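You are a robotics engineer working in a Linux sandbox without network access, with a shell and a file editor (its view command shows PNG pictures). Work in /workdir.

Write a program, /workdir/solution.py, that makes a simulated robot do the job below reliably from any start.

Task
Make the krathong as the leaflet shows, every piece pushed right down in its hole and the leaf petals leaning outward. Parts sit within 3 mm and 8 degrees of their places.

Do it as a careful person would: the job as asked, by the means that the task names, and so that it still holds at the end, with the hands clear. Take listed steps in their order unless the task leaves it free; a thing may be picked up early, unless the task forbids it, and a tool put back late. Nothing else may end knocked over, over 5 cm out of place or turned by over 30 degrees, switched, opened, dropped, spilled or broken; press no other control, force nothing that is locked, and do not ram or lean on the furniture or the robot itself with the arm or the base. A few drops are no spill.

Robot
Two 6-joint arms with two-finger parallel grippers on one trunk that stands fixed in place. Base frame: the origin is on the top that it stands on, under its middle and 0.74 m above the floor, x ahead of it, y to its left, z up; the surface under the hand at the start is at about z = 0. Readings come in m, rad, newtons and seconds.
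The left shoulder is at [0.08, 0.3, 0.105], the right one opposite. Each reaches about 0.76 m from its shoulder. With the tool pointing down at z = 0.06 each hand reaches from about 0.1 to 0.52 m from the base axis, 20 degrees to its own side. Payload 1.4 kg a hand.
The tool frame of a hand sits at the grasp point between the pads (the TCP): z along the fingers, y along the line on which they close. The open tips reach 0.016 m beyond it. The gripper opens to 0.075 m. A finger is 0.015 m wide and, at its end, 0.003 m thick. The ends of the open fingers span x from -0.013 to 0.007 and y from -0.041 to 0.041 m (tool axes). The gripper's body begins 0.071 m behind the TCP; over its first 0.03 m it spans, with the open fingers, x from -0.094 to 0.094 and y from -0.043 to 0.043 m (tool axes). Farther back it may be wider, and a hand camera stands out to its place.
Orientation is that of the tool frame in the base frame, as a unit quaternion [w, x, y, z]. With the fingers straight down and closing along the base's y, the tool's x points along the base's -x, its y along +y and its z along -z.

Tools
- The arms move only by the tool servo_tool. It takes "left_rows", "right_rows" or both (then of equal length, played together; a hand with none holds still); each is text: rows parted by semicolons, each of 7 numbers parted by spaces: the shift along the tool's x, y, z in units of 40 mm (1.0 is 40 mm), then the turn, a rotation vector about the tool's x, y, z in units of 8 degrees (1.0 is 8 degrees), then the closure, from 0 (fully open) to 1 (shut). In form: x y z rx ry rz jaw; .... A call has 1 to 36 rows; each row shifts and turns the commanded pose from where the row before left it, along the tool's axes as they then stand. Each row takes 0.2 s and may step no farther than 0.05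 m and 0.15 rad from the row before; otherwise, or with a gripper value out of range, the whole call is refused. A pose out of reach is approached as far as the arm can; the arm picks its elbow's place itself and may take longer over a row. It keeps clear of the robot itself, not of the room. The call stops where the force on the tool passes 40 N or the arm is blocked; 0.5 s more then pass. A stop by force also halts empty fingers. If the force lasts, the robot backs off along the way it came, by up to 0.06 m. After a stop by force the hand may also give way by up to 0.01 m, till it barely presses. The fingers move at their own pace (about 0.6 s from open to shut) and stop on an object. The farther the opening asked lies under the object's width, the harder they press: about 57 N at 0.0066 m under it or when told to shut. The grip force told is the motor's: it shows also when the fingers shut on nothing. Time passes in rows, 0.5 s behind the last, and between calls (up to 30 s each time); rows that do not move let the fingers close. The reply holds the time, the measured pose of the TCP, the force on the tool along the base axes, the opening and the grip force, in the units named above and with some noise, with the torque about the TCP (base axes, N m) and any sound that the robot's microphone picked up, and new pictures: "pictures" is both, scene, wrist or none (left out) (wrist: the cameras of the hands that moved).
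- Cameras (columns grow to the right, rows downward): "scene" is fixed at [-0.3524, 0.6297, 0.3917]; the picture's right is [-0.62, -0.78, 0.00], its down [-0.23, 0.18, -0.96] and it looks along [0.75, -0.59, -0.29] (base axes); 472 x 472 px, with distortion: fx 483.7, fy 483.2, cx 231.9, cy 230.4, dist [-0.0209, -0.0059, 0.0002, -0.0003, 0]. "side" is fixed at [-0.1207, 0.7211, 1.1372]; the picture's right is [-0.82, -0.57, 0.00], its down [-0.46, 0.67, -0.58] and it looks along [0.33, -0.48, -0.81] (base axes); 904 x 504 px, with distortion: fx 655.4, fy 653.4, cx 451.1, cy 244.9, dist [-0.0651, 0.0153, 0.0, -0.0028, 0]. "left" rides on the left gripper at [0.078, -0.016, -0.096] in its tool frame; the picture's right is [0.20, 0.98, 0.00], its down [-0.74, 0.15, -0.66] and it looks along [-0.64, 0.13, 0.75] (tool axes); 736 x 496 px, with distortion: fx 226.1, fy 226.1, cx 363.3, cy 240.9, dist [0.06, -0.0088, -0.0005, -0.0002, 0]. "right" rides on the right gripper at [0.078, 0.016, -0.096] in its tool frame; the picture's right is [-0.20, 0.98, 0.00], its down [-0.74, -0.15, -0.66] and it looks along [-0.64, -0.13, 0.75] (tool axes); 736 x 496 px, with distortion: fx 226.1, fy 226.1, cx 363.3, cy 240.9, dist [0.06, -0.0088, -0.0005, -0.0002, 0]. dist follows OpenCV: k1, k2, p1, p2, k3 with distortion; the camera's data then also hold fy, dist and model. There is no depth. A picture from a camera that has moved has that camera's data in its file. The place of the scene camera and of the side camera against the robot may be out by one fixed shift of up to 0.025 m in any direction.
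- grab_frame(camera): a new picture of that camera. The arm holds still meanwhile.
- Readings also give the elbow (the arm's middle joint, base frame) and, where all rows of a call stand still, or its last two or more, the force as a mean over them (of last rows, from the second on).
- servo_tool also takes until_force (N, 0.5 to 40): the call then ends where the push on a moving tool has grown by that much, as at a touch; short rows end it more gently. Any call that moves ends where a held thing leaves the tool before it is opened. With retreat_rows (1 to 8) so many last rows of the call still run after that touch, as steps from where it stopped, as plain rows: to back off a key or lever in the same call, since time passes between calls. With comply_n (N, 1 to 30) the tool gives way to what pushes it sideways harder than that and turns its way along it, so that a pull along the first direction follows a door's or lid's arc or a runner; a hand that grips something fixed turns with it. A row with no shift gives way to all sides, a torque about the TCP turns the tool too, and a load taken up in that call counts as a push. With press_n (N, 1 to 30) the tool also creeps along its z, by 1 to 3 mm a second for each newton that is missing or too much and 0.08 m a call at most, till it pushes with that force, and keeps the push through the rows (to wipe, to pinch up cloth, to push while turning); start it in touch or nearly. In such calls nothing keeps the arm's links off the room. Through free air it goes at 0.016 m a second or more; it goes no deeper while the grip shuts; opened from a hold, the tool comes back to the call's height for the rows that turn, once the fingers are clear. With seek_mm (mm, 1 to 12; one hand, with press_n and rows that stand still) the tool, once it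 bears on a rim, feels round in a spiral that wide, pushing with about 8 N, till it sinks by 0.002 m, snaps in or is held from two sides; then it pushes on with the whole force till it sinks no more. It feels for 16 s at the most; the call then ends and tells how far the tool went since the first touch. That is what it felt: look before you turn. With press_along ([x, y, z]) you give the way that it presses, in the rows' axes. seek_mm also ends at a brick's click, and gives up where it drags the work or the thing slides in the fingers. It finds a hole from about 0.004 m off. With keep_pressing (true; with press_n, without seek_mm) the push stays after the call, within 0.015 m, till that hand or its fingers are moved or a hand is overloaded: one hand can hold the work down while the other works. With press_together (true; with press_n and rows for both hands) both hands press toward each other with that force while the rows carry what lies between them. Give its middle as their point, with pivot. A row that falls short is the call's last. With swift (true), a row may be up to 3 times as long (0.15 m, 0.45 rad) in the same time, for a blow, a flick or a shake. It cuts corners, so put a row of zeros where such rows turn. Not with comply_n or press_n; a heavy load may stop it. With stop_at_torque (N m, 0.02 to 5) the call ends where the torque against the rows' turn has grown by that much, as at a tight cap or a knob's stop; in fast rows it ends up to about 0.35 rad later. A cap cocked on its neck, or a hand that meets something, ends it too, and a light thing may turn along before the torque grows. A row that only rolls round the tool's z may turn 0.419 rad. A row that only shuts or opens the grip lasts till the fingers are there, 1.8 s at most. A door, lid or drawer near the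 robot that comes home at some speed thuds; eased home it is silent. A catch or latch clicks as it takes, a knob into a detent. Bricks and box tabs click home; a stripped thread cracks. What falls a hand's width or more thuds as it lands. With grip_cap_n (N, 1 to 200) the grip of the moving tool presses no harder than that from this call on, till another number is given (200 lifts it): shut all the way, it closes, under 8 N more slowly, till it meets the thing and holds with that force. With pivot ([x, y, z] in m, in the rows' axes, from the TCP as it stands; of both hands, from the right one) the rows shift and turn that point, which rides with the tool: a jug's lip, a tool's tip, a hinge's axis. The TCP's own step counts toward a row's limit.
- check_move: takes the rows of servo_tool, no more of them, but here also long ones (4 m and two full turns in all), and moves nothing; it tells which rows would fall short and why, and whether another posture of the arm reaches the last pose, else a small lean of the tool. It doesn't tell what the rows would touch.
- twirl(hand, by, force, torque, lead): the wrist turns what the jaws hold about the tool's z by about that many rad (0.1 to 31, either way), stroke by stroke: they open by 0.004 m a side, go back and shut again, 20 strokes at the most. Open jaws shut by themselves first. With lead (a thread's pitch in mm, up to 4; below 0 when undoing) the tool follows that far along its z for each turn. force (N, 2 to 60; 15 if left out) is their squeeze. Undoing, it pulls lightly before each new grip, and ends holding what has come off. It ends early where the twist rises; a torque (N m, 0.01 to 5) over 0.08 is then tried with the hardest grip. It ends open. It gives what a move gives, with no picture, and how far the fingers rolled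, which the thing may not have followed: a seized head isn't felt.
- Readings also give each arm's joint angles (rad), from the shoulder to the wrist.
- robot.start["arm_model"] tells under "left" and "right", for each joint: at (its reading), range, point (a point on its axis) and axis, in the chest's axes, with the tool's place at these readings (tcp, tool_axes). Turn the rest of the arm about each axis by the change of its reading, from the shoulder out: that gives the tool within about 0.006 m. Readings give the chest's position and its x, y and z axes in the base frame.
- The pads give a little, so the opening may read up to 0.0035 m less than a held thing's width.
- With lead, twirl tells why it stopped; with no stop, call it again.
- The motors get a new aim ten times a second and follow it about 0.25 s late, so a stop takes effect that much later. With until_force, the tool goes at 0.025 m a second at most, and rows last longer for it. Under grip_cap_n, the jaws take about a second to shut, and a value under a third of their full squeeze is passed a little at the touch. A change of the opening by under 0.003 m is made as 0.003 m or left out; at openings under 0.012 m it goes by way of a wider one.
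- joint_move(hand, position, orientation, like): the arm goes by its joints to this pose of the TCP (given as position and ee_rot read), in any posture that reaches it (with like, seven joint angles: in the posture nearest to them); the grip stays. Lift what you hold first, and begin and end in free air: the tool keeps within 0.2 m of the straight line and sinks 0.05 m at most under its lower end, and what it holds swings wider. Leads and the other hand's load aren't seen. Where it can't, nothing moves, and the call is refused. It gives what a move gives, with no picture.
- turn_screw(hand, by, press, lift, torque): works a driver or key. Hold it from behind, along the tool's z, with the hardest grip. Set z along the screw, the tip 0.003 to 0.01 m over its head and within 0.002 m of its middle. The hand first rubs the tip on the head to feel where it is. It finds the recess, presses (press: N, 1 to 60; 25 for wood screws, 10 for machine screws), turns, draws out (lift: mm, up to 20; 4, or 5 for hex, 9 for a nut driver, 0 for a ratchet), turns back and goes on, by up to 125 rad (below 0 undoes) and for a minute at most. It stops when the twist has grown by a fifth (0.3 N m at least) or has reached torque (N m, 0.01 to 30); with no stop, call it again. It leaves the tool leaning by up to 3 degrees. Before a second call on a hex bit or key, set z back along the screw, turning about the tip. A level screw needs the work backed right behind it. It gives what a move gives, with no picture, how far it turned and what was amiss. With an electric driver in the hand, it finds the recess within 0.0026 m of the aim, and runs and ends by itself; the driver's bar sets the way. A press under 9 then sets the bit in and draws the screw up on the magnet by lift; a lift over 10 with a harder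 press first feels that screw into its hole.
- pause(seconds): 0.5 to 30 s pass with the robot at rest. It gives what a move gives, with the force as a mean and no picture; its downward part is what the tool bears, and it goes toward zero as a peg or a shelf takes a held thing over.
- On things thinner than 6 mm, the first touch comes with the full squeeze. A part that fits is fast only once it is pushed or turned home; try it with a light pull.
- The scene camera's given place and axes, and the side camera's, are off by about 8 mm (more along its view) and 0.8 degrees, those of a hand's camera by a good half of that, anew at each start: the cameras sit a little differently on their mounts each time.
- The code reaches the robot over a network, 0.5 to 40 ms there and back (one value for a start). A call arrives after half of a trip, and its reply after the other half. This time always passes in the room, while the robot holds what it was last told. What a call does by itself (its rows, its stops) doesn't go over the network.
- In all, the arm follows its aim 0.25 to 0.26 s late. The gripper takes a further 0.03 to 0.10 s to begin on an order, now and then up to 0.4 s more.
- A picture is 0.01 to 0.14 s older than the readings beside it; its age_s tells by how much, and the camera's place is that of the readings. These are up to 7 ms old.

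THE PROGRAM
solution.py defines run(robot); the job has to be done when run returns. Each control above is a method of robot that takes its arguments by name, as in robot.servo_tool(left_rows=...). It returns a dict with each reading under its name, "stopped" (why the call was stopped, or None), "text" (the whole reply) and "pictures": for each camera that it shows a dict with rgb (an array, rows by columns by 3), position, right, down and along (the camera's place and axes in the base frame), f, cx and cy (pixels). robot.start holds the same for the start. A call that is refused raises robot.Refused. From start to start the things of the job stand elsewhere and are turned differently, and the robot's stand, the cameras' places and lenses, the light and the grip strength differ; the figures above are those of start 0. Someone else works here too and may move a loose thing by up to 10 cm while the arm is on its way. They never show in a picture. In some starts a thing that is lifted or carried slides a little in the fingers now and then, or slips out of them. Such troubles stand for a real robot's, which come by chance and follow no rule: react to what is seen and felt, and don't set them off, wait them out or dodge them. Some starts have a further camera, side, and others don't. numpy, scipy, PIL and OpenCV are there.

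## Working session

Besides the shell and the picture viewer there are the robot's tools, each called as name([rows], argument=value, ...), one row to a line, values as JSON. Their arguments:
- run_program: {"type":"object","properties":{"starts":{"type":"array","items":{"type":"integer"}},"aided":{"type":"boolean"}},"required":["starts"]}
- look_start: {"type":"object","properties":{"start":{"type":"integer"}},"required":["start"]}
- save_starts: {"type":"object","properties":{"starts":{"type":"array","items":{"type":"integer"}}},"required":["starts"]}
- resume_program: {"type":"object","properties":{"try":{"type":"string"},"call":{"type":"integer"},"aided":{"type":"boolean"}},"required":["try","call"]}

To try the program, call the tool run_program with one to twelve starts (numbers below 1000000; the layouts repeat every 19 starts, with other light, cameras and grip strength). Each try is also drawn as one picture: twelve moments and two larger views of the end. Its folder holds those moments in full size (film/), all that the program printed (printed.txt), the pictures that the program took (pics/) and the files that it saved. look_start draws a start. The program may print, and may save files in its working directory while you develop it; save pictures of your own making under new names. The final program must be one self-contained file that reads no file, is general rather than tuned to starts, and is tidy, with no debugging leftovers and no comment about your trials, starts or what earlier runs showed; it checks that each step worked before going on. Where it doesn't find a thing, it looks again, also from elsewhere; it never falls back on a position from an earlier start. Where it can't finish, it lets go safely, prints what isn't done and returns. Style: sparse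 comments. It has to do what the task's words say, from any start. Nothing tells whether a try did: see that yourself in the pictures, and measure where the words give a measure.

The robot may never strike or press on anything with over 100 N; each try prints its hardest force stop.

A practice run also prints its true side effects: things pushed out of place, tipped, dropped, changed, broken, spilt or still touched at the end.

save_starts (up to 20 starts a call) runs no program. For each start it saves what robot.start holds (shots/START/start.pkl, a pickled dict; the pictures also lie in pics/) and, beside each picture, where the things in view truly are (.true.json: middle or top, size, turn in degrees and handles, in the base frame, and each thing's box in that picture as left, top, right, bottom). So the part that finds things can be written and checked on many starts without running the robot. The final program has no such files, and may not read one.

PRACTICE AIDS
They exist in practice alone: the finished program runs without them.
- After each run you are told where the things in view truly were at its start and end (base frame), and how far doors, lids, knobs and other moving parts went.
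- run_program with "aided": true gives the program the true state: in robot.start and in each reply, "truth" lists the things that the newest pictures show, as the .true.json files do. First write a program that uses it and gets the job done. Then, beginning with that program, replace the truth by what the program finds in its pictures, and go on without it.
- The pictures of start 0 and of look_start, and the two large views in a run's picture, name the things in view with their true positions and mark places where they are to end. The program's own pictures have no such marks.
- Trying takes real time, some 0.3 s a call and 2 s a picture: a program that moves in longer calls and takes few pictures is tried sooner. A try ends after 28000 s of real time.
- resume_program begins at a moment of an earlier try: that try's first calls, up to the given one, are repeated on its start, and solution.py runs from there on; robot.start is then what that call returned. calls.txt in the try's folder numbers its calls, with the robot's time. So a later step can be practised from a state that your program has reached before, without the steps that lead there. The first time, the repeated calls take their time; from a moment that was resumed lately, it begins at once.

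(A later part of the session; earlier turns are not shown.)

```bash
cd /workdir && cat prog/i_work.py
```

```text
# ---------------------------------------------------------------- taking and setting pieces

JAW_STIFFNESS = 5.3 / MM
STEADY = 0.4 * MM, 0.08 * DEG
CREEP, JOLT = (0.1 * MM, 0.3 * DEG), ((0.6 * MM, 0.2 * MM, 0.6 * MM), (0.5 * DEG, 1.5 * DEG, 0.5 * DEG))
SLIP = (3 * MM, MM, 3 * MM), (3 * DEG, 10 * DEG, 3 * DEG)
# How a held piece may have moved: along its axis in mm, and about the line between the fingers in degrees.
SLIPS = [(0, 0), (4, 0), (-5, 0), (0, 12), (0, -12), (8, 0), (4, 20), (4, -20), (-10, 0), (0, 30), (0, -30),
         (0, 50), (0, -50), (0, 75), (0, -75)]


def off_place(kind, T):
    """How far, and by what angle, a piece is from its place, given its pose in the hole's frame."""
    return norm(T[:3, 3]), norm(rotvec(T)) if kind == 'petal' else np.arccos(min(T[2, 2], 1))


def in_place(kind, T):
    far, wide = off_place(kind, T)
    return far < (3.3 if kind == 'marigold' else 2.6) * MM and wide < 7.5 * DEG


def tip_doubt(piece):
    """By how much, and in which level direction, the place of a fitted piece's tip is least sure."""
    J = piece.T[:2, :3] @ np.hstack([np.eye(3), np.cross(np.eye(3), TIP).T])
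    variances, ways = np.linalg.eigh(J @ piece.node.cover @ J.T)
    return np.sqrt(variances[1]), np.r_[ways[:, 1], 0]


class Worker(Planner):
    """Handles one piece at a time, and checks each step in the pictures."""

    def __init__(self, robot):
        super().__init__(robot)
        self.stale, self.attempt = False, None

    def fix(self, arms, pieces, holders=()):
        """Takes pictures, and fits the hands' poses and these pieces to them."""
        views = [self.look(arm) for arm in arms]
        for view in views:
            if view.arm.held:
                view.arm.held.node.parent = view.node
        others = self.things() + [arm.held for arm in arms if arm.held]
        matches = fit(views, self.pin(holders, STEADY) + pieces, others, (6, 3, 2, 1.5))
        if holders and self.gone(matches, holders[0]):
            self.stale = True
            raise Setback('the base or a rack has been moved')
        for view in views:
            view.arm.drift = view.node.T @ inv(view.arm.tool()) @ view.arm.drift
        for piece in pieces:
            piece.quality = quality(matches, piece) - max(0.4 - tint_share(views, piece), 0) * (piece.kind != 'incense')
        return SimpleNamespace(views=views, matches=matches, others=others)

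    def holders_near(self, spot):
        ranked = sorted((holder.distance(spot[None])[0], k) for k, holder in enumerate(self.holders()))
        return [self.holders()[k] for far, k in ranked if far < 0.12]

    def withdraw(self, arm, far=HOVER):
        """Moves the hand out of a tight place by the clearest straight way."""
        T = arm.tool()
        mix = np.linspace(0, 1, 5)[:, None]
        ways = mix * EZ - (1 - mix) * T[:3, 2]
        ways = unit(np.vstack([ways, np.repeat(ways, 8, 0) + RNG.normal(0, 0.3, (40, 3))]))
        q = arm.joints(shifted(T, far * np.array([0.1, 0.25, 0.5, 1])[:, None, None] * ways).reshape(-1, 4, 4))
        other = self.other(arm)
        things = self.obstacles() + [self.as_obstacle(other, margin=0)]
        room = self.room(arm, np.nan_to_num(q).clip(Q_LOW, Q_HIGH), arm.width, things, self.load(arm), True)
        cost = np.log1p(np.exp(-room.clip(-5 * MM) / (2 * MM)).sum(1)) + 10 * (-slack(q)).clip(0) + 9 * (slack(q) < -0.14)
        cost = cost.reshape(4, -1).sum(0) + 0.5 * (np.arange(len(ways)) > 4)
        self.slide(arm, shifted(T, far * ways[np.argmin(cost)]), 5 * MM)

    def refit(self, arm, piece):
        """Looks at a loose piece from where the hand is."""
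        piece.node.loosen(((2 * MM, 2 * MM, 0.4 * MM), (1.5 * DEG, 1.5 * DEG, 4 * DEG)))
        T, known = piece.T, piece.quality
        seen = self.fix([arm], [piece], self.holders_near(T[:3, 3]))
        if piece.quality < SURE[piece.kind] - 0.17:
            piece.node.reset(T)
            whole = len(piece.shape.outline(apply(inv(T), seen.views[0].eye()))[0])
            piece.quality = known * (agreement(seen.matches, piece)[1] < 0.3 * whole)
            if not piece.quality:
                raise Setback('the %s is not where it was' % piece.kind)
        piece.quality = max(piece.quality, known)

    def hold(self, arm, kind, T):
        """Notes a piece as held about like this."""
        arm.held = Piece(kind, T, ((2 * MM, 0.7 * MM, 2 * MM), (4 * DEG, 8 * DEG, 4 * DEG)))
        arm.held.shape = piece_shape(kind, 1.0 if kind in STICKS else round(np.clip(arm.width / GRIPS[kind].width, 0.7, 1), 2))
        arm.held.node.cover = np.linalg.inv(arm.held.node.info)

    def close(self, arm, piece):
        """Shuts the fingers on a piece; tells whether they have it."""
        kind, grip = piece.kind, GRIPS[piece.kind]
        T = aligned(kind, inv(squared(kind, inv(piece.T) @ arm.tool())))
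        for _ in range(3):
            self.grip(arm, 0, grip_cap_n=grip.force)
            arm.read(self.robot.pause(seconds=0.5))
            squeeze = arm.squeeze
            if kind not in STICKS:
                # An order this near to the jaws' own aim leaves them as they are, so they don't bite again.
                self.grip(arm, arm.width - arm.squeeze / JAW_STIFFNESS + 1.4 * MM)
            if arm.width < 0.55 * grip.width:
                return False
            if min(squeeze, arm.squeeze) > 0.7 or arm.width < 0.88 * grip.width:
                break
        self.hold(arm, kind, T)
        return True

    def release(self, arm):
        """Opens the fingers; the piece is noted where they had it."""
        piece = Piece(arm.held.kind, arm.tool() @ arm.held.node.T, (2 * MM, 4 * DEG))
        piece.quality, arm.held = 0, None
        self.loose.append(piece)
        self.grip(arm, GRIPS[piece.kind].slack, grip_cap_n=200)
        return piece

    def buried(self, piece):
        """Whether a pose puts the piece's tip into the base where there is no hole."""
        tip = apply(inv(self.base.T) @ piece.T, TIP)
        return (self.base.shape.distance(tip[None])[0] < -1.5 * MM
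                and min(norm((tip - T[:3, 3])[:2]) for _, T in HOLES) > 3 * MM)

    def check_hold(self, arm, arms, holders=(), touched=False):
        """Finds how the piece sits in the fingers; it may have slid, or swung about the line between them."""
        piece = arm.held
        piece.node.loosen(JOLT if touched else CREEP)
        before = piece.node.T
        seen = self.fix(arms, [piece], holders)

        def finding(matches, doubt, fits):
            return evidence(matches, piece, doubt + 0.2 * self.buried(piece)), piece.node.T, piece.node.cover, fits

        found = [finding(seen.matches, 0, piece.quality)]
        for slide, angle in SLIPS:
            if max(found, key=lambda each: each[0])[3] > SURE[piece.kind] + 0.08 and not (touched and len(found) < 3):
                break
            piece.node.reset(swung(piece.kind, before, angle * DEG, False) @ pose(p=slide * MM * EZ), SLIP)
            matches = fit(seen.views, [piece], seen.others, (8, 5, 3, 2, 1.5), [view.node for view in seen.views])
            found.append(finding(matches, 0.06 + abs(angle) / 800, quality(matches, piece)))
        _, piece.node.T, piece.node.cover, piece.quality = max(found, key=lambda each: each[0])
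        pinched = in_pads(apply(piece.node.T, GRIPS[piece.kind].line)).max() > -2 * MM
        blind = piece.quality < SURE[piece.kind] - 0.17
        if arm.width < 0.55 * GRIPS[piece.kind].width or arm.squeeze < 0.6 and (blind or not pinched):
            self.release(arm)
            raise Setback('the %s has left the fingers' % piece.kind)
        return seen

    def pick(self, plan):
        arm, piece, kind, grip = plan.arm, plan.piece, plan.piece.kind, GRIPS[plan.piece.kind]
        arm.asked, self.attempt = plan.width, piece.T @ plan.G
        self.travel(arm, arm.joints(backed(self.attempt, HOVER)), make_way=True)
        self.refit(arm, piece)
        plan = self.plan_pick(piece, arm, plan.outlook, 4, plan)
        if plan.risk > HOPELESS + 1:
            raise Setback('no room for the fingers')
        arm.asked, T = plan.width, piece.T @ plan.G
        centre = apply(piece.T, grip.line.mean(0))
        self.settle(arm, backed(T, 14 * MM), MM, PAD)
        self.refit(arm, piece)
        T = self.attempt = shifted(T, apply(piece.T, grip.line.mean(0)) - centre)
        tips = apply(T, PAD + np.outer([-0.5, 0.5], EY) * (plan.width + 3 * MM))
        low = clearance(tips - MM * EZ, self.holders()).min() < 1.5 * MM
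        self.settle(arm, backed(T, 4 * MM), MM, PAD, 0.7)
        self.slide(arm, shifted(T, -MM * low * EZ), 3 * MM, 0.6)
        if kind in FLOWERS and plan.width > grip.width + 12 * MM:
            self.grip(arm, grip.width + 8 * MM)
        standing = self.in_hole(piece)
        if not self.close(arm, piece):
            self.grip(arm, plan.width, grip_cap_n=200)
            piece.quality = 0
            raise Setback('the fingers missed the %s' % kind)
        self.loose.remove(piece)
        if standing:
            self.slide(arm, shifted(T, (DEPTH + 5 * MM) * piece.T[:3, 2]), 3 * MM)
        self.withdraw(arm, 15 * MM if standing else 30 * MM)
        self.check_hold(arm, [arm])

    def shove(self, plan):
        """Pushes a lying piece along, with the fingers astride its end."""
        arm, piece, centre = plan.arm, plan.piece, plan.piece.centre
        arm.asked, self.attempt = plan.width, plan.path[0]
        self.travel(arm, arm.joints(backed(plan.path[0], HOVER)), make_way=True)
        self.refit(arm, piece)
        path = shifted(plan.path, (piece.centre - centre) * [1, 1, 0])
        self.settle(arm, backed(path[0], 10 * MM), MM, PAD)
        piece.quality = 0
        for k, T in enumerate(path):
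            self.slide(arm, T, 4 * MM)
            piece.node.reset(shifted(plan.end, T[:3, 3] - path[-1, :3, 3]) if k else piece.T)
            self.settle(arm, T, 1.3 * MM, PAD, 0.5)
        self.slide(arm, shifted(T, 6 * MM * unit(path[0, :3, 3] - T[:3, 3])))
        self.withdraw(arm)

    def upright(self, arm, plan):
        """Swings the piece in the light grip, by a push of the other hand's shut fingers."""
        helper, kind, goal = self.other(arm), arm.held.kind, lean(arm.held.node.T) - plan.swing

        def path():
            return arm.tool() @ pushing(kind, arm.held.node.T, lean(arm.held.node.T) - goal, plan.R, np.linspace(0, 1, 8))

        self.travel(arm, plan.q, make_way=True)
        self.grip(helper, 0)
        self.travel(helper, helper.joints(path()[0]))
        self.check_hold(arm, self.arms)
        self.settle(helper, path()[1], MM, NOSE)
        self.check_hold(arm, self.arms)
        stops = path()
        self.slide(helper, stops[2:-2], 2.5 * MM, 0.4)
        self.hold(arm, kind, swung(kind, arm.held.node.T, lean(arm.held.node.T) - goal))
        self.slide(helper, stops[-2:], 5 * MM)
        self.check_hold(arm, self.arms, touched=True)

    def lay_down(self, arm, outlook):
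        T = self.plan_rest(arm, outlook)
        if T is None:
            raise Setback('no place to lay the %s down' % arm.held.kind)
        self.travel(arm, arm.joints(backed(T, HOVER)), make_way=True)
        self.settle(arm, shifted(T, 4 * MM * EZ), 1.5 * MM)
        self.slide(arm, T, 2 * MM)
        self.grip(arm, GRIPS[self.release(arm).kind].wide)
        self.withdraw(arm)

    def watch(self, arm, T, hole, unsure):
        """Takes the other hand's camera to where it sees the hole and the piece over it, across the unsure direction."""
        helper, piece = self.other(arm), arm.held
        stands = arm.joints(np.array([T, shifted(T, 30 * MM * EZ), backed(T, HOVER)])).clip(Q_LOW, Q_HIGH)
        points = apply(hole, np.vstack([MOUTHS[piece.kind][::2], along(3 * MM * EZ, 35 * MM * EZ, 4 * MM)]))
        helper.asked = OPEN
        q = self.viewpoints(helper, hole[:3, 3] + 0.02 * EZ, (0.13, 0.26), (12, 65), 900,
                            [self.as_obstacle(arm, each, GRIPS[piece.kind].wide) for each in stands])
        if not len(q):
            return
        eyes = (helper.tool(q) @ helper.mount())[:, :3, 3]
        seen = self.in_sight(helper, q, points, 40)
        hiding = [*arm.blockers(), *self.seated.values()]
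        hiding += [Thing(piece.shape.solids[-1], arm.tool() @ piece.node.T)] * (piece.kind in FLOWERS)
        for eye, row in zip(eyes, seen):
            for thing in hiding:
                row &= ~thing.crossed(eye, points, MM)
        rays = hole[:3, 3] - eyes
        worth = (seen.mean(1) + 0.05) * (0.15 + np.abs(np.cross(unit(rays), unsure)[:, 2])) / norm(rays)
        if piece.kind == 'petal':
            worth *= 0.2 + np.minimum(np.abs(unit(rays) @ hole[:3, 1]) / 0.45, 1)
        for k in np.argsort(-worth)[:4]:
            path = self.route(helper, q[k], self.obstacles(), 60)
            if path is not None:
                helper.drift, helper.lead = np.eye(4), np.zeros(3)
                self.play(helper, [*path, q[k], q[k]])
                return

    def locate(self, arm, T, hole):
        """Looks from new sides till the place of the held piece's tip is sure."""
        for _ in range(3):
            self.watch(arm, T, hole, tip_doubt(arm.held)[1])
            self.check_hold(arm, self.arms, [self.base])
            if tip_doubt(arm.held)[0] < 0.25 * MM and arm.held.quality > 0.5:
                break

    def seat(self, piece, k):
        self.loose.remove(piece)
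        piece.node, piece.quality, self.seated[k] = Node(HOLES[k][1], parent=self.base.node), 1.0, piece
        self.base.shape = base_shape(tuple(sorted(self.seated)))

    def suspects(self, views, holes, unseen):
        """Those of the holes whose pieces the pictures show out of place; a hidden piece counts if `unseen`."""
        found = []
        for k in holes:
            piece = self.seated[k]
            piece.node.reset(HOLES[k][1], ((0.6 * MM, 0.6 * MM, 3 * MM), 4 * DEG))
            matches = fit(views, [piece], self.things(), (5, 3, 2, 1.5), [self.base.node] + [view.node for view in views])
            fine = quality(matches, piece) > SURE[piece.kind] - 0.17 and in_place(piece.kind, inv(HOLES[k][1]) @ piece.node.T)
            if not fine and (unseen or agreement(matches, piece)[1] > 30):
                found.append(k)
        return found

    def inspect(self, holes):
        """Looks at seated pieces from new sides; one that is twice not seen in its place counts as loose again."""
        for first in (True, False):
            if holes:
                points, views = np.vstack([apply(self.hole(k), np.outer([0.01, 0.03], EZ)) for k in holes]), []
                others = [piece for k, piece in self.seated.items() if k not in holes]
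                for arm in self.arms:
                    views += self.survey(arm, points, 2 + (len(holes) > 5), (0.17, 0.25), views, others)
                if self.gone(self.align(views), self.base):
                    self.stale = True
                    raise Setback('the base has been moved')
                holes = self.suspects(views, holes, first)
        for k in holes:
            piece = self.seated.pop(k)
            piece.node, piece.quality = Node(piece.T), 0
            self.loose.append(piece)
        self.base.shape = base_shape(tuple(sorted(self.seated)))

    def set_in(self, arm, k, spin):
        """Feels the held piece's tip into a hole, takes it right down and lets go."""
        piece, kind, aside = arm.held, arm.held.kind, np.zeros(3)

        def goal(height):
            return shifted(self.hole(k) @ spin @ inv(piece.node.T), height * EZ)

        def tip():
            return apply(piece.T, TIP) - self.hole(k)[:3, 3]

        def lowest():
            for height in MM * np.array([-2, 0, 3, 6]):
                if np.isfinite(self.rate(arm, goal(height), GRIPS[kind].slack, self.obstacles(), DEPTH * EZ, HOPELESS + 2)):
                    return height
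            raise Setback('the %s has turned in the fingers' % kind)

        self.attempt = goal(0)
        self.travel(arm, arm.joints(goal(DEPTH + 12 * MM)), make_way=True)
        self.check_hold(arm, [arm], [self.base])
        for attempt in range(9):
            if attempt % 3 == 0:
                self.locate(arm, goal(0), self.hole(k))
            for _ in range(3):
                lowest()
                self.settle(arm, goal(DEPTH + 5 * MM), 0.8 * MM, apply(piece.node.T, TIP))
                read = apply(arm.tool() @ piece.node.T, TIP)
                self.check_hold(arm, self.arms, [self.base])
                if norm(apply(piece.T, TIP) - read) < 1.5 * MM:
                    break
            self.settle(arm, shifted(goal(DEPTH + 1.8 * MM), aside), 0.45 * MM, apply(piece.node.T, TIP), 0.6)
            self.slide(arm, shifted(goal(DEPTH - 5 * MM), aside), 0.5 * MM, 0.5)
            self.check_hold(arm, self.arms, [self.base], True)
            if tip()[2] < -2.5 * MM and norm(tip()[:2]) < 2.5 * MM:
                break
            aside = ((-0.35 * tip()).clip(-MM, MM) + RNG.normal(0, 0.12 * MM * min(attempt + 1, 4), 3)) * [1, 1, 0]
            self.slide(arm, shifted(arm.tool(), 10 * MM * EZ), 3 * MM)
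            self.check_hold(arm, self.arms, [self.base], True)
        else:
            raise Setback('the %s did not go in' % kind)
        for _ in range(2):
            low = lowest()
            self.slide(arm, goal(low), 0.9 * MM, 0.4)
            self.check_hold(arm, self.arms, [self.base], True)
            if tip()[2] + DEPTH < max(low, 0) + 3 * MM:
                break
        self.seat(self.release(arm), k)
        self.withdraw(arm)
        self.inspect(self.suspects(self.fix(self.arms, [], [self.base]).views, [k], True))

    def carry_on(self, arm):
        """Sets the held piece, uprighting it first where that helps; else lays it down for a better grasp."""
        outlook = self.outlook(arm.held.kind)
        for attempt in range(4):
            plan = self.plan_setting(arm, outlook, arm.held.node.T[None])[0]
            swing = attempt < 3 and plan.cost > outlook.demand.min() + 2.5 and self.plan_upright(arm, outlook, plan.cost)
            if not swing:
                break
            self.upright(arm, swing)
        if np.isfinite(plan.cost):
            self.set_in(arm, plan.hole, plan.spin)
        else:
            self.lay_down(arm, outlook)
```

```bash
cd /workdir && cat prog/h_plan.py
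```

```text
# ---------------------------------------------------------------- ways to hold a piece

class Grip:
    """The part of a piece that is taken by its sides, and the point by which it is swung (y and z, in mm)."""

    def __init__(self, start, end, lever, width, play, force):
        self.line = along(MM * np.array([0, *start]), MM * np.array([0, *end]), 1.5 * MM)
        self.lever, self.width, self.force = MM * np.array([0, *lever]), width * MM, force
        self.wide, self.slack = (width + play) * MM, max(width + 4, 14) * MM


GRIPS = {'petal': Grip((0.2, 2), (2.8, 26), (10.3, 46), 46.5, 8, 3),
         'marigold': Grip((0, 10), (0, 22), (0, -10), 36, 16, 2), 'amaranth': Grip((0, 9), (0, 20), (0, -10), 25, 16, 1),
         'candle': Grip((0, 44), (0, 56), (0, 10), 12.8, 12, 8), 'incense': Grip((0, 66), (0, 80), (0, 35), 3.6, 16, 8)}
PAD, NOSE = np.array([-0.5 * MM, 0, FINGER[0, 0]]), MM * np.array([1, 0, 12.5])
HOVER, DEPTH, TIP = 40 * MM, 16.4 * MM, -16.4 * MM * EZ
# Where two fingers stand astride an end of a lying piece to shove it: y and z of the place, and their opening.
FORKS = {'petal': MM * np.array([[0, -5, 28], [10, 48, 26]]), 'marigold': MM * np.array([[0, 0, 18]]),
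         'amaranth': MM * np.array([[0, -1, 14]])}
# What it costs to upright a piece in the fingers, and to lay it down and take it again.
UPRIGHTING, DETOUR, HOPELESS = 1.5, 6.0, 7.0
# The farther a part of the hand is from its tips, the more room it wants.
MARGINS = np.minimum(0.06 * norm(hand_balls('left', 0)[:, :3] - PAD), 5 * MM)


def beyond(excess):
    """A cost that rises steeply past a limit."""
    return 3 * np.maximum(excess, 0) / MM


def crowding(room, weight=1.0):
    near = np.exp(-(room - MARGINS).clip(-5 * MM) / (2.5 * MM)).sum(-1)
    return weight * np.log1p(0.1 * near) + beyond(-(room - 0.3 * MARGINS).min(-1) - 0.7 * MM)


def strain(q, least=0.03):
    """The cost of joints near their limits, and of a stretched arm, which holds its aim badly."""
    stretch = np.exp((Q_LOW[2] - np.nan_to_num(q[..., 2]).clip(Q_LOW[2])) / 0.3)
    return 0.5 * np.exp(-(slack(q) - least).clip(0) / 0.08) + 60 * (least - slack(q)).clip(0) + 1.2 * stretch


def ball_gaps(balls, T, thing):
    P = apply(T, balls[..., :3])
    return thing.distance(P.reshape(-1, 3)).reshape(P.shape[:-1]) - balls[..., 3]


def in_pads(P):
    """How far points in the tool's frame lie inside the pads' outline."""
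    x, z = P[..., 0], P[..., 2]
    back = np.interp(-z, -FINGER[:, 0], FINGER[:, 1])
    return np.min([FINGER[0, 0] - z, FINGER_FRONT - x, 0.8 * (x - back), z + 0.03], 0)


def frailty(kind, T):
    """The cost of a shallow hold on a piece at these poses in the tool's frame."""
    grip = GRIPS[kind]
    hold = np.min([np.sort(in_pads(apply(T, grip.line + s * grip.width / 2 * EX)))[:, -3:].mean(1) for s in (-1, 1)], 0)
    return 1.2 * np.exp(-hold.clip(0) / (2.5 * MM)) + beyond(MM - hold)


def grasp_cost(kind, G, width):
    """What speaks against tool poses G in the piece's frame, closing along its x from this opening."""
    grip, shape, back = GRIPS[kind], piece_shape(kind), inv(G)
    free = ball_gaps(hand_balls('left', width), G, shape).min(1)
    wider = shape.rows[np.abs(shape.rows[:, 0, 0]) > grip.width / 2 + MM, 0]
    foul = in_pads(apply(back, wider)).max(1, initial=-1.0)
    shy = 3 * MM if kind in FLOWERS else 1.5 * MM
    middle, askew = apply(back, grip.line.mean(0)), 1 - G[:, 0, 1] ** 2
    # A flower that is to be swung comes part way out of the fingers.
    short = (kind in FLOWERS) * (1 - G[:, 2, 2] ** 2) * (middle[:, 2] - 3 * MM).clip(0) / (12 * MM)
    return (frailty(kind, back) + 2 * np.exp(-free.clip(0) / shy) + beyond(MM - free)
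            + 2 * np.exp(foul.clip(None, 0) / (1.5 * MM)) + beyond(foul + MM) + 9 * askew
            + (middle[:, 1] / (6 * MM)) ** 2 + short)


@functools.lru_cache(None)
def grasps(kind):
    """Square grasps from all sides, each at the best place on the part, and their costs."""
    grip = GRIPS[kind]
    depth, face, lean = map(np.ravel, np.meshgrid(MM * np.array([2.5, 5, 9, 12]), (1, -1), DEG * np.arange(-180, 180, 7.5)))
    R = turn(EX, lean) @ frame(-EZ, face[:, None] * EY)
    G = pose(R, grip.line[:, None] - (R @ (PAD - depth[:, None] * EZ)[..., None])[..., 0])
    cost = np.array([grasp_cost(kind, each, grip.wide) for each in G])
    cost += (norm(grip.line - grip.line.mean(0))[:, None] / 0.025) ** 2
    G, cost = G[cost.argmin(0), np.arange(len(R))], cost.min(0)
    return G[cost < 3], cost[cost < 3]


def spins(kind):
    """Turns about a piece's axis that leave it the same."""
    return pose(turn(EZ, DEG * np.arange(0, 1 if kind == 'petal' else 180, 15)))


# How the pieces lie on a bare table: either face up.
RESTS = {kind: turn(EX, DEG * np.array(tilts)) for kind, tilts in (
    ('petal', (107, -78)), ('marigold', (57, -57)), ('amaranth', (69, -69)), ('candle', (90, -90)), ('incense', (90, -90)))}


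def from_above(R, G):
    """Which grasps can be made on a piece that lies like this."""
    return G[:, :3, 2] @ R[2] < -0.66


def squared(kind, G):
    """Tool poses in the frame of a round piece, with that frame turned so that they close along its x."""
    return G if kind == 'petal' else pose(turn(EZ, -heading(G[..., :3, 1]))) @ G


def aligned(kind, T):
    """A piece's pose in the tool's frame once the fingers have shut: in their middle and, but for a flower, square."""
    middle, x = GRIPS[kind].line.mean(0), T[:3, 0] * np.sign(T[1, 0])
    R = T[:3, :3] if kind in FLOWERS else turn(unit(np.cross(x, EY)), np.arccos(min(x[1], 1))) @ T[:3, :3]
    return pose(R, apply(T, middle) * [1, 0, 1] - R @ middle)


def lean(T):
    """The angle, about the line between the fingers, by which a held piece's axis points past the wrist."""
    return np.arctan2(T[..., 0, 2], -T[..., 2, 2])


def swung(kind, T, angle, pushed=True):
    """A held piece's pose once its lean is less by this angle. Pushed, it swings about the far side of the pinch."""
    line = apply(T, GRIPS[kind].line)
    depth = in_pads(line)
    pinch = line[depth > min(depth.max() - MM, 0)].mean(0)
    pivot = pose(p=pinch + pushed * 5 * MM * unit(pinch - apply(T, GRIPS[kind].lever)))
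    return pivot @ pose(turn(EY, angle)) @ inv(pivot) @ T


def pushing(kind, T, swing, R, parts):
    """Poses of the other hand, in the holding one's frame, as its shut tips come near, swing the piece and draw back."""
    spots, ahead = (apply(swung(kind, T, swing * each), GRIPS[kind].lever) for each in (parts, parts + 0.01))
    R = turn(EY, swing * (parts - 0.5) / 2) @ R[..., None, :, :]
    ways = unit(ahead - spots)
    arc = pose(R, spots - 6 * MM * ways - R @ NOSE)
    near, off = shifted(arc[..., :1, :, :], -10 * MM * ways[0]), shifted(arc[..., -1:, :, :], -4 * MM * ways[-1])
    return np.concatenate([backed(near, 30 * MM), near, arc, off, backed(off, HOVER)], -3)


@functools.lru_cache(None)
def piece_balls(kind):
    balls = []
    for solid in piece_shape(kind).solids:
        P = lattice(solid.points.min(0), solid.points.max(0), MM)
        inside = -solid.distance(P)
        while (inside > 0).any():
            k = inside.argmax()
            balls.append([*P[k], inside[k] + MM])
            inside[norm(P - P[k]) < inside[k] + 6 * MM] = 0
    return np.array(balls)


def load_of(kind, T):
    balls = piece_balls(kind)
    return np.c_[apply(T, balls[:, :3]), balls[:, 3]]


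class Planner(Scout):
    """Chooses grasps, holes, and places to lay a piece down for a better grasp."""

    def __init__(self, robot):
        super().__init__(robot)
        self.failed = []

    def load(self, arm):
        return load_of(arm.held.kind, arm.held.node.T) if arm.held else None

    def free_holes(self, kind):
        return [k for k, (name, _) in enumerate(HOLES) if name == kind and k not in self.seated]

    def hole(self, k):
        return self.base.T @ HOLES[k][1]

    def in_hole(self, piece):
        tip = apply(piece.T, -14 * MM * EZ)[None]
        return piece.T[2, 2] > 0.9 and any(holder.distance(tip)[0] < -2 * MM for holder in self.holders())

    def rate(self, arm, T, width, things, rise=None, limit=HOPELESS):
        """What it costs to stand at these tool poses, to come and go along the fingers, and to rise so far."""
        shape, T = T.shape[:-2], T.reshape(-1, 4, 4)
        stands = [(T, 0.03, 1), (backed(T, 0.012), -0.02, 0.3), (backed(T, HOVER), -0.14, 0.3)]
        stands += [] if rise is None else [(shifted(T, rise), 0.01, 0.3)]
        cost, postures, width = np.zeros(len(T)), [], np.broadcast_to(width, shape).ravel()
        for poses, least, weight in stands:
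            postures.append(arm.joints(poses))
            cost += strain(postures[-1], least) * (0.4 + 0.6 * weight)
        for q, (_, _, weight) in zip(postures, stands):
            k = cost < limit
            if k.any():
                cost[k] += crowding(self.room(arm, q[k].clip(Q_LOW, Q_HIGH), width[k], things, each=True), weight)
        for old in self.failed:
            far, wide = gap(T, old)
            cost += 1.5 * np.exp(-far / 0.03 - wide / 0.4)
        return np.where(cost < limit, cost, np.inf).reshape(shape)

    def rate_setting(self, arm, kind, G, k, limit=3.5):
        """The cost of setting a piece in a hole, for each of these grasps and each turn about its axis."""
        balls = load_of(kind, self.hole(k))
        cost = self.rate(arm, self.hole(k) @ spins(kind) @ G[:, None], GRIPS[kind].slack,
                         self.obstacles(self.seated.get(k)), (DEPTH + 12 * MM) * EZ, limit)
        covered = gaps(balls[:, :3], balls[:, 3], self.loose).min() < -MM
        blind = unit(apply(G, arm.mount()[:3, 3]) - TIP)[:, 2] > 0.75
        return cost + (2 * (1 + G[:, 2, 2]) + 0.4 * blind + DETOUR * covered)[:, None]

    def outlook(self, kind):
        """For each arm and square grasp, the cost of setting; and how much each free hole is needed for other pieces."""
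        (G, cost), holes = grasps(kind), self.free_holes(kind)
        leans, faces = lean(inv(G)), G[:, 0, 1] > 0
        swings = np.abs(leans[:, None] - leans)
        uprighting = np.where((faces[:, None] == faces) & (np.abs(leans[:, None]) < 150 * DEG),
                              UPRIGHTING + (swings / (95 * DEG)) ** 4, np.inf)
        tables = {}
        for arm in self.arms:
            direct = np.transpose([self.rate_setting(arm, kind, G, k).min(1) + 0.5 * cost for k in holes])
            tables[arm] = np.minimum(direct, (uprighting[..., None] + direct).min(1))
        demand = np.zeros(len(holes))
        for piece in self.loose:
            if piece.kind == kind == 'petal':
                usable = from_above(piece.T[:3, :3], G)
                reaches = np.any([tables[arm][usable & (slack(arm.joints(piece.T @ G)) > 0.05)].min(0, initial=9) < DETOUR
                                  for arm in self.arms], 0)
                demand += reaches / max(reaches.sum(), 1)
        return SimpleNamespace(holes=holes, demand=2 * demand,
                               costs={arm: (table + 2 * demand).min(1) for arm, table in tables.items()})

    def onward(self, kind, arm, outlook):
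        """What is still to pay once the arm has a piece, for each square grasp."""
        awkward = np.min([grasps(kind)[0][:, :3, 2] @ R[2] for R in RESTS[kind]], 0) + 0.75
        return np.minimum(outlook.costs[arm], outlook.demand.min() + DETOUR + 6 * awkward.clip(0))

    def plan_pick(self, piece, arm, outlook, rounds, near=None, but=None):
        """The best way for this arm to take the piece: square grasps first, then small changes to them."""
        kind, others = piece.kind, self.obstacles(but or piece)
        grip, square, onward = GRIPS[kind], grasps(kind)[0], self.onward(kind, arm, outlook)
        rise = (DEPTH + 3 * MM) * piece.T[:3, 2] if self.in_hole(piece) else None
        weights = np.array([1, 1, 1, 20])

        def judge(T, width):
            cost = self.rate(arm, T, width, others, rise, 90)
            k = np.flatnonzero(np.isfinite(cost))
            G = squared(kind, inv(piece.T) @ T[k])
            cost[k] += grasp_cost(kind, G, width[k]) if len(k) else 0
            total = cost.copy()
            total[k] += onward[cdist((G * weights).reshape(-1, 16), (square * weights).reshape(-1, 16)).argmin(1)]
            return cost, total

        if near:
            T, width = (piece.T @ near.G)[None], np.array([near.width])
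        else:
            skews = turn(EZ, DEG * np.array([0, -18, 18] * (kind == 'petal') or [0]))
            turns = spins(kind) @ pose(p=grip.line.mean(0)) @ pose(skews) @ pose(p=-grip.line.mean(0))
            T = (piece.T @ turns[:, None] @ square).reshape(-1, 4, 4)
            T = T[T[:, 2, 2] < -0.3]
            width = np.full(len(T), grip.wide)
        cost, total = judge(T, width)
        for scale in np.geomspace(0.6 if near else 1.5, 0.25, rounds):
            best = np.argsort(total)[:24]
            k = np.repeat(best[np.isfinite(total[best])], 16)
            if not len(k):
                break
            moves = scale * RNG.normal(size=(len(k), 6)) * np.repeat([1.5 * MM, 7 * DEG], 3) * (RNG.random((len(k), 6)) < 0.6)
            moves[::16] = 0
            T = T[k] @ pose(p=PAD) @ twist(moves) @ pose(p=-PAD)
            width = (width[k] + moves[:, 1] * RNG.normal(0, 2, len(k))).clip(grip.slack, grip.wide + 8 * MM)
            cost, total = judge(T, width)
            keep = total.reshape(-1, 16).argmin(1) + np.arange(0, len(k), 16)
            T, width, cost, total = T[keep], width[keep], cost[keep], total[keep]
        k = total.argmin()
        lifted = load_of(kind, shifted(piece.T, 8 * MM * EZ))
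        covered = gaps(lifted[:, :3], lifted[:, 3], [other for other in self.loose if other is not piece]).min() < -MM
        ease = 0.7 * (kind == 'petal' and rise is not None)
        return SimpleNamespace(piece=piece, arm=arm, G=inv(piece.T) @ T[k], width=width[k], outlook=outlook, risk=cost[k],
                               onward=np.nan_to_num(total[k]) - cost[k], cost=total[k] + ease + 3 * covered + 3 * (not piece.sure))

    def choose(self, pieces, outlook):
        """The cheapest way to take one of these pieces; None if there is no safe one."""
        rough = [self.plan_pick(piece, arm, outlook, 0) for piece in pieces for arm in self.arms]
        best = None
        for plan in sorted((plan for plan in rough if np.isfinite(plan.cost)), key=lambda plan: plan.cost):
            if best and (plan.cost - 0.9 * plan.risk > best.cost or best.risk < 2.2):
                continue
            plan = self.plan_pick(plan.piece, plan.arm, outlook, 4 if plan.risk < 2 else 12)
            if plan.risk < HOPELESS and (not best or plan.cost < best.cost):
                best = plan
        return best

    def plan_shove(self, piece, outlook):
        """A straight shove that takes a lying piece to where the fingers have room; None if there is no such."""
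        kind, things, count = piece.kind, self.obstacles(piece), 6000
        if kind not in FORKS or abs(piece.T[2, 2]) > 0.7:
            return None
        forks = FORKS[kind][RNG.integers(len(FORKS[kind]), size=count)]
        bend, length = RNG.normal(0, 15 * DEG, count), RNG.uniform(0.02, 0.2, count)
        ways = polar(heading(piece.T[:, 2]) + np.pi * (forks[:, 1] > 0.03) + bend)
        across = np.cross(EZ, ways)
        contact = apply(piece.T, np.c_[np.zeros(count), forks[:, :2]])
        starts = contact + RNG.uniform(-3 * MM, 3 * MM, (count, 1)) * across
        parts = np.linspace(0, 1, 7)
        spots = starts[:, None] + np.outer(length, parts)[..., None] * ways[:, None]
        places = (pose(turn(EZ, bend), spots.swapaxes(0, 1)) @ pose(p=-contact) @ piece.T).swapaxes(0, 1)
        # The piece must not run into anything, and ends within reach with room beside it.
        rims, beside = (np.vstack([GRIPS[kind].line[::5] + s * (GRIPS[kind].width / 2 + more) * EX for s in (-1, 1)])
                        for more in (0, 8 * MM))
        rims = np.vstack([rims, TIP, piece.shape.solids[-1].centre])
        sunk = (clearance(apply(piece.T, rims), things).clip(None, 0) - clearance(apply(places[:, 1:], rims), things)).max((1, 2))
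        free = clearance(apply(places[:, -1], beside) + 8 * MM * EZ, things).min(1)
        far = np.min([norm(apply(places[:, -1], piece.shape.hull.centre) - foot(hand)) for hand in SIDE], 0)
        cost = (beyond(sunk - 2 * MM) / 3 + 3 * np.exp(-free.clip(0) / (4 * MM)) + 8 * length + (bend / (25 * DEG)) ** 2
                + 60 * (np.abs(far - 0.3) - 0.16).clip(0))
        k = np.repeat(np.argsort(cost)[:150], 30)
        pitch, roll, sink = RNG.normal(0, 30 * DEG, len(k)), RNG.normal(0, 9 * DEG, len(k)), RNG.uniform(0, 7 * MM, len(k))
        R = turn(across[k], pitch) @ turn(ways[k], roll) @ frame(-EZ, RNG.choice([-1, 1], (len(k), 1)) * ways[k])
        tips = np.concatenate([spots[k, :1] - 8 * MM * ways[k, None], spots[k, 2::2]], 1) - sink[:, None, None] * EZ
        paths = pose(R[:, None], tips - (R @ PAD)[:, None])
        cost = cost[k] + 2 * np.exp(-sink / (2 * MM)) + (roll / (15 * DEG)) ** 2 + (pitch / (60 * DEG)) ** 2
        options = []
        for arm in self.arms:
            total = cost + strain(arm.joints(paths)).max(1)
            n = np.argsort(total)[:min(500, (total < 12).sum())]
            if len(n):
                total = cost[n] + self.rate(arm, paths[n], forks[k[n], 2:], things, limit=12).max(1)
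                total += beyond(MM - ball_gaps(hand_balls(arm.hand, forks[k[n], 2]), paths[n, 0], piece).min(1))
                options += [SimpleNamespace(piece=piece, arm=arm, path=paths[m], width=forks[k[m], 2], end=places[k[m], -1], cost=each)
                            for m, each in zip(n, total) if each < 12]
        options = sorted(options, key=lambda plan: plan.cost)[:8]
        for plan in options:
            moved = Piece(kind, plan.end)
            plan.cost += min(self.plan_pick(moved, arm, outlook, 0, but=piece).risk for arm in self.arms)
        return min((plan for plan in options if plan.cost < 20), key=lambda plan: plan.cost, default=None)

    def plan_setting(self, arm, outlook, T):
        """For each of these poses of the held piece in the fingers, the cost of the best hole, that hole, and the turn."""
        kind = arm.held.kind
        cost = np.stack([self.rate_setting(arm, kind, inv(T), k, 5.5) + demand
                         for k, demand in zip(outlook.holes, outlook.demand)], 1)
        best = [np.unravel_index(each.argmin(), each.shape) for each in cost]
        return [SimpleNamespace(cost=each[n, m], hole=outlook.holes[n], spin=spins(kind)[m]) for each, (n, m) in zip(cost, best)]

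    def rate_pushes(self, arm, swing):
        """Ways to turn the other hand for a push on the held piece, and their costs."""
        kind, T, parts = arm.held.kind, arm.held.node.T, np.linspace(0, 1, 3)
        way = np.diff(apply(swung(kind, T, swing * parts[::2]), GRIPS[kind].lever), axis=0)
        R = frame(unit(way) + RNG.normal(0, 0.7, (600, 3)), RNG.normal(size=(600, 3)))
        path, pusher = pushing(kind, T, swing, R, parts), hand_balls(self.other(arm).hand, 0)
        holder = hand_balls(arm.hand, arm.width)
        shank = pusher[norm(pusher[:, :3] - NOSE) > 9 * MM]
        cost = (1 - R[:, :, 2] @ unit(way[0])) + 0.6 * (kind != 'petal') * (1 - np.abs(R[:, 1, 0]))
        for n, part in zip((4, 2, 3, 1, 0, 6), (1, 0, 0.5, 0, 0, 1)):
            k = np.flatnonzero(cost < 5)
            hands = ball_gaps(pusher, path[k, n], Balls(holder[:, :3], holder[:, 3])).min(1)
            free = ball_gaps(shank, path[k, n], Thing(arm.held.shape, swung(kind, T, swing * part))).min(1)
            cost[k] += 6 * np.exp(-hands.clip(0) / (3 * MM)) + beyond(3 * MM - hands) + beyond(MM - free)
        k = np.argsort(cost)[:min(40, (cost < 4).sum())]
        return R[k], path[k][:, [0, 2, 4, 6]], cost[k]

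    def plan_meeting(self, arm, swing):
        """Where the hands meet, low over the table, so that the other one can swing the held piece."""
        helper, things, count = self.other(arm), self.obstacles(), 5000
        R, paths, costs = self.rate_pushes(arm, swing)
        if not len(R):
            return None
        spots = RNG.uniform((0.15, -0.3, 0.08), (0.5, 0.3, 0.3), (count, 3))
        pitch, yaw, roll = RNG.uniform([-0.6, -1.3, -2], [2, 1.3, 2], (count, 3)).T
        T = pose(turn(EZ, heading(spots - foot(arm.hand))) @ turn(EY, pitch) @ turn(EZ, yaw) @ turn(EX, roll) @ TOOL_AT_REST, spots)
        q = arm.joints(T)
        over_base = np.exp(-(norm((spots - self.base.T[:3, 3])[:, :2]) / 0.1) ** 4)
        cost = strain(q, 0.1) + 8 * spots[:, 2] + 0.7 * over_base
        k = np.argsort(cost)[:1500]
        k = k[self.room(arm, np.nan_to_num(q[k]), arm.width, things, self.load(arm)) > 2 * ROOM][:600]
        others = helper.joints(T[k, None, None] @ paths)
        cost = cost[k, None] + costs + strain(others, 0.08).max(-1)
        n, m = np.arange(len(k)), (cost + RNG.random(cost.shape)).argmin(1)
        q, others, cost = q[k], others[n, m].clip(Q_LOW, Q_HIGH), cost[n, m]
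        for n in np.argsort(cost)[:(cost < 10).sum()]:
            (a, ra), (b, rb) = arm.balls(q[n][None], arm.width), helper.balls(others[n], 0)
            apart = np.min([cdist(a[0], each) for each in b], 0) - ra[:, None] - rb
            if min(apart[:LINKS].min(), apart[:, :LINKS].min()) > 25 * MM and self.room(helper, others[n], 0, things).min() > 2 * ROOM:
                return SimpleNamespace(q=q[n], R=R[m[n]], swing=swing, cost=cost[n])
        return None

    def plan_upright(self, arm, outlook, limit):
        """How to swing the held piece in the fingers, so that setting it costs less than the limit; None if there is no way."""
        kind, T = arm.held.kind, arm.held.node.T
        swings = lean(T) - DEG * np.arange(-48, 49, 8)
        ends = swung(kind, T, swings)
        setting = np.array([plan.cost for plan in self.plan_setting(arm, outlook, ends)]) + 2 * frailty(kind, ends)
        cost = 0.6 * setting + 0.4 * ndimage.maximum_filter1d(setting, 3).clip(None, setting + 4) + 0.4 * np.abs(swings)
        for k in np.argsort(cost)[:5]:
            for most in (100 * DEG, 50 * DEG) if setting[k] + UPRIGHTING < limit and abs(swings[k]) > 6 * DEG else ():
                plan = self.plan_meeting(arm, swings[k].clip(-most, most))
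                if plan:
                    return plan
        return None

    def plan_rest(self, arm, outlook):
        """A tool pose at which to lay the held piece on a free part of the table, where it is best taken again."""
        kind, count, things = arm.held.kind, 12000, self.obstacles()
        shape, G = piece_shape(kind), grasps(kind)[0]
        spots = RNG.uniform((0.13, -0.5, 0.01), (0.52, 0.5, 0.01), (count, 3))
        free = np.min([thing.distance(spots) for thing in things], 0) - shape.hull.radius
        spots, free = spots[free > 0], free[free > 0]
        rests = turn(EZ, RNG.uniform(-np.pi, np.pi, len(spots))) @ RESTS[kind][RNG.integers(2, size=len(spots))]
        errors = RNG.normal(0, 1, (len(spots), 3)) * RNG.random((len(spots), 1)) * DEG * np.array([22, 0, 14])

        def lying(R):
            heights = -(R[:, 2] @ shape.points.T).min(1, keepdims=True)
            return pose(R, (spots - R @ shape.hull.centre) * [1, 1, 0] + heights * EZ)

        T = shifted(lying(rests @ rot(errors)), MM * EZ) @ inv(arm.held.node.T)
        cost = (norm(errors) / (18 * DEG)) ** 2 + 3 * np.exp(-free / 0.02) + strain(arm.joints(T)) + 9 * (T[:, 2, 2] > -0.55)
        places, best = lying(rests), (np.inf, None)
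        for k in np.argsort(cost + RNG.random(len(cost)))[:80]:
            total = cost[k] + self.rate(arm, T[k], GRIPS[kind].wide, things)
            if total < best[0]:
                usable = from_above(rests[k], G)
                again = [self.rate(each, places[k] @ G[usable], GRIPS[kind].wide, things)
                         + np.minimum(outlook.costs[each][usable], DETOUR) for each in self.arms]
                best = min(best, (total + min(np.min(again), 2 * DETOUR), T[k]), key=lambda option: option[0])
        return best[1]
```

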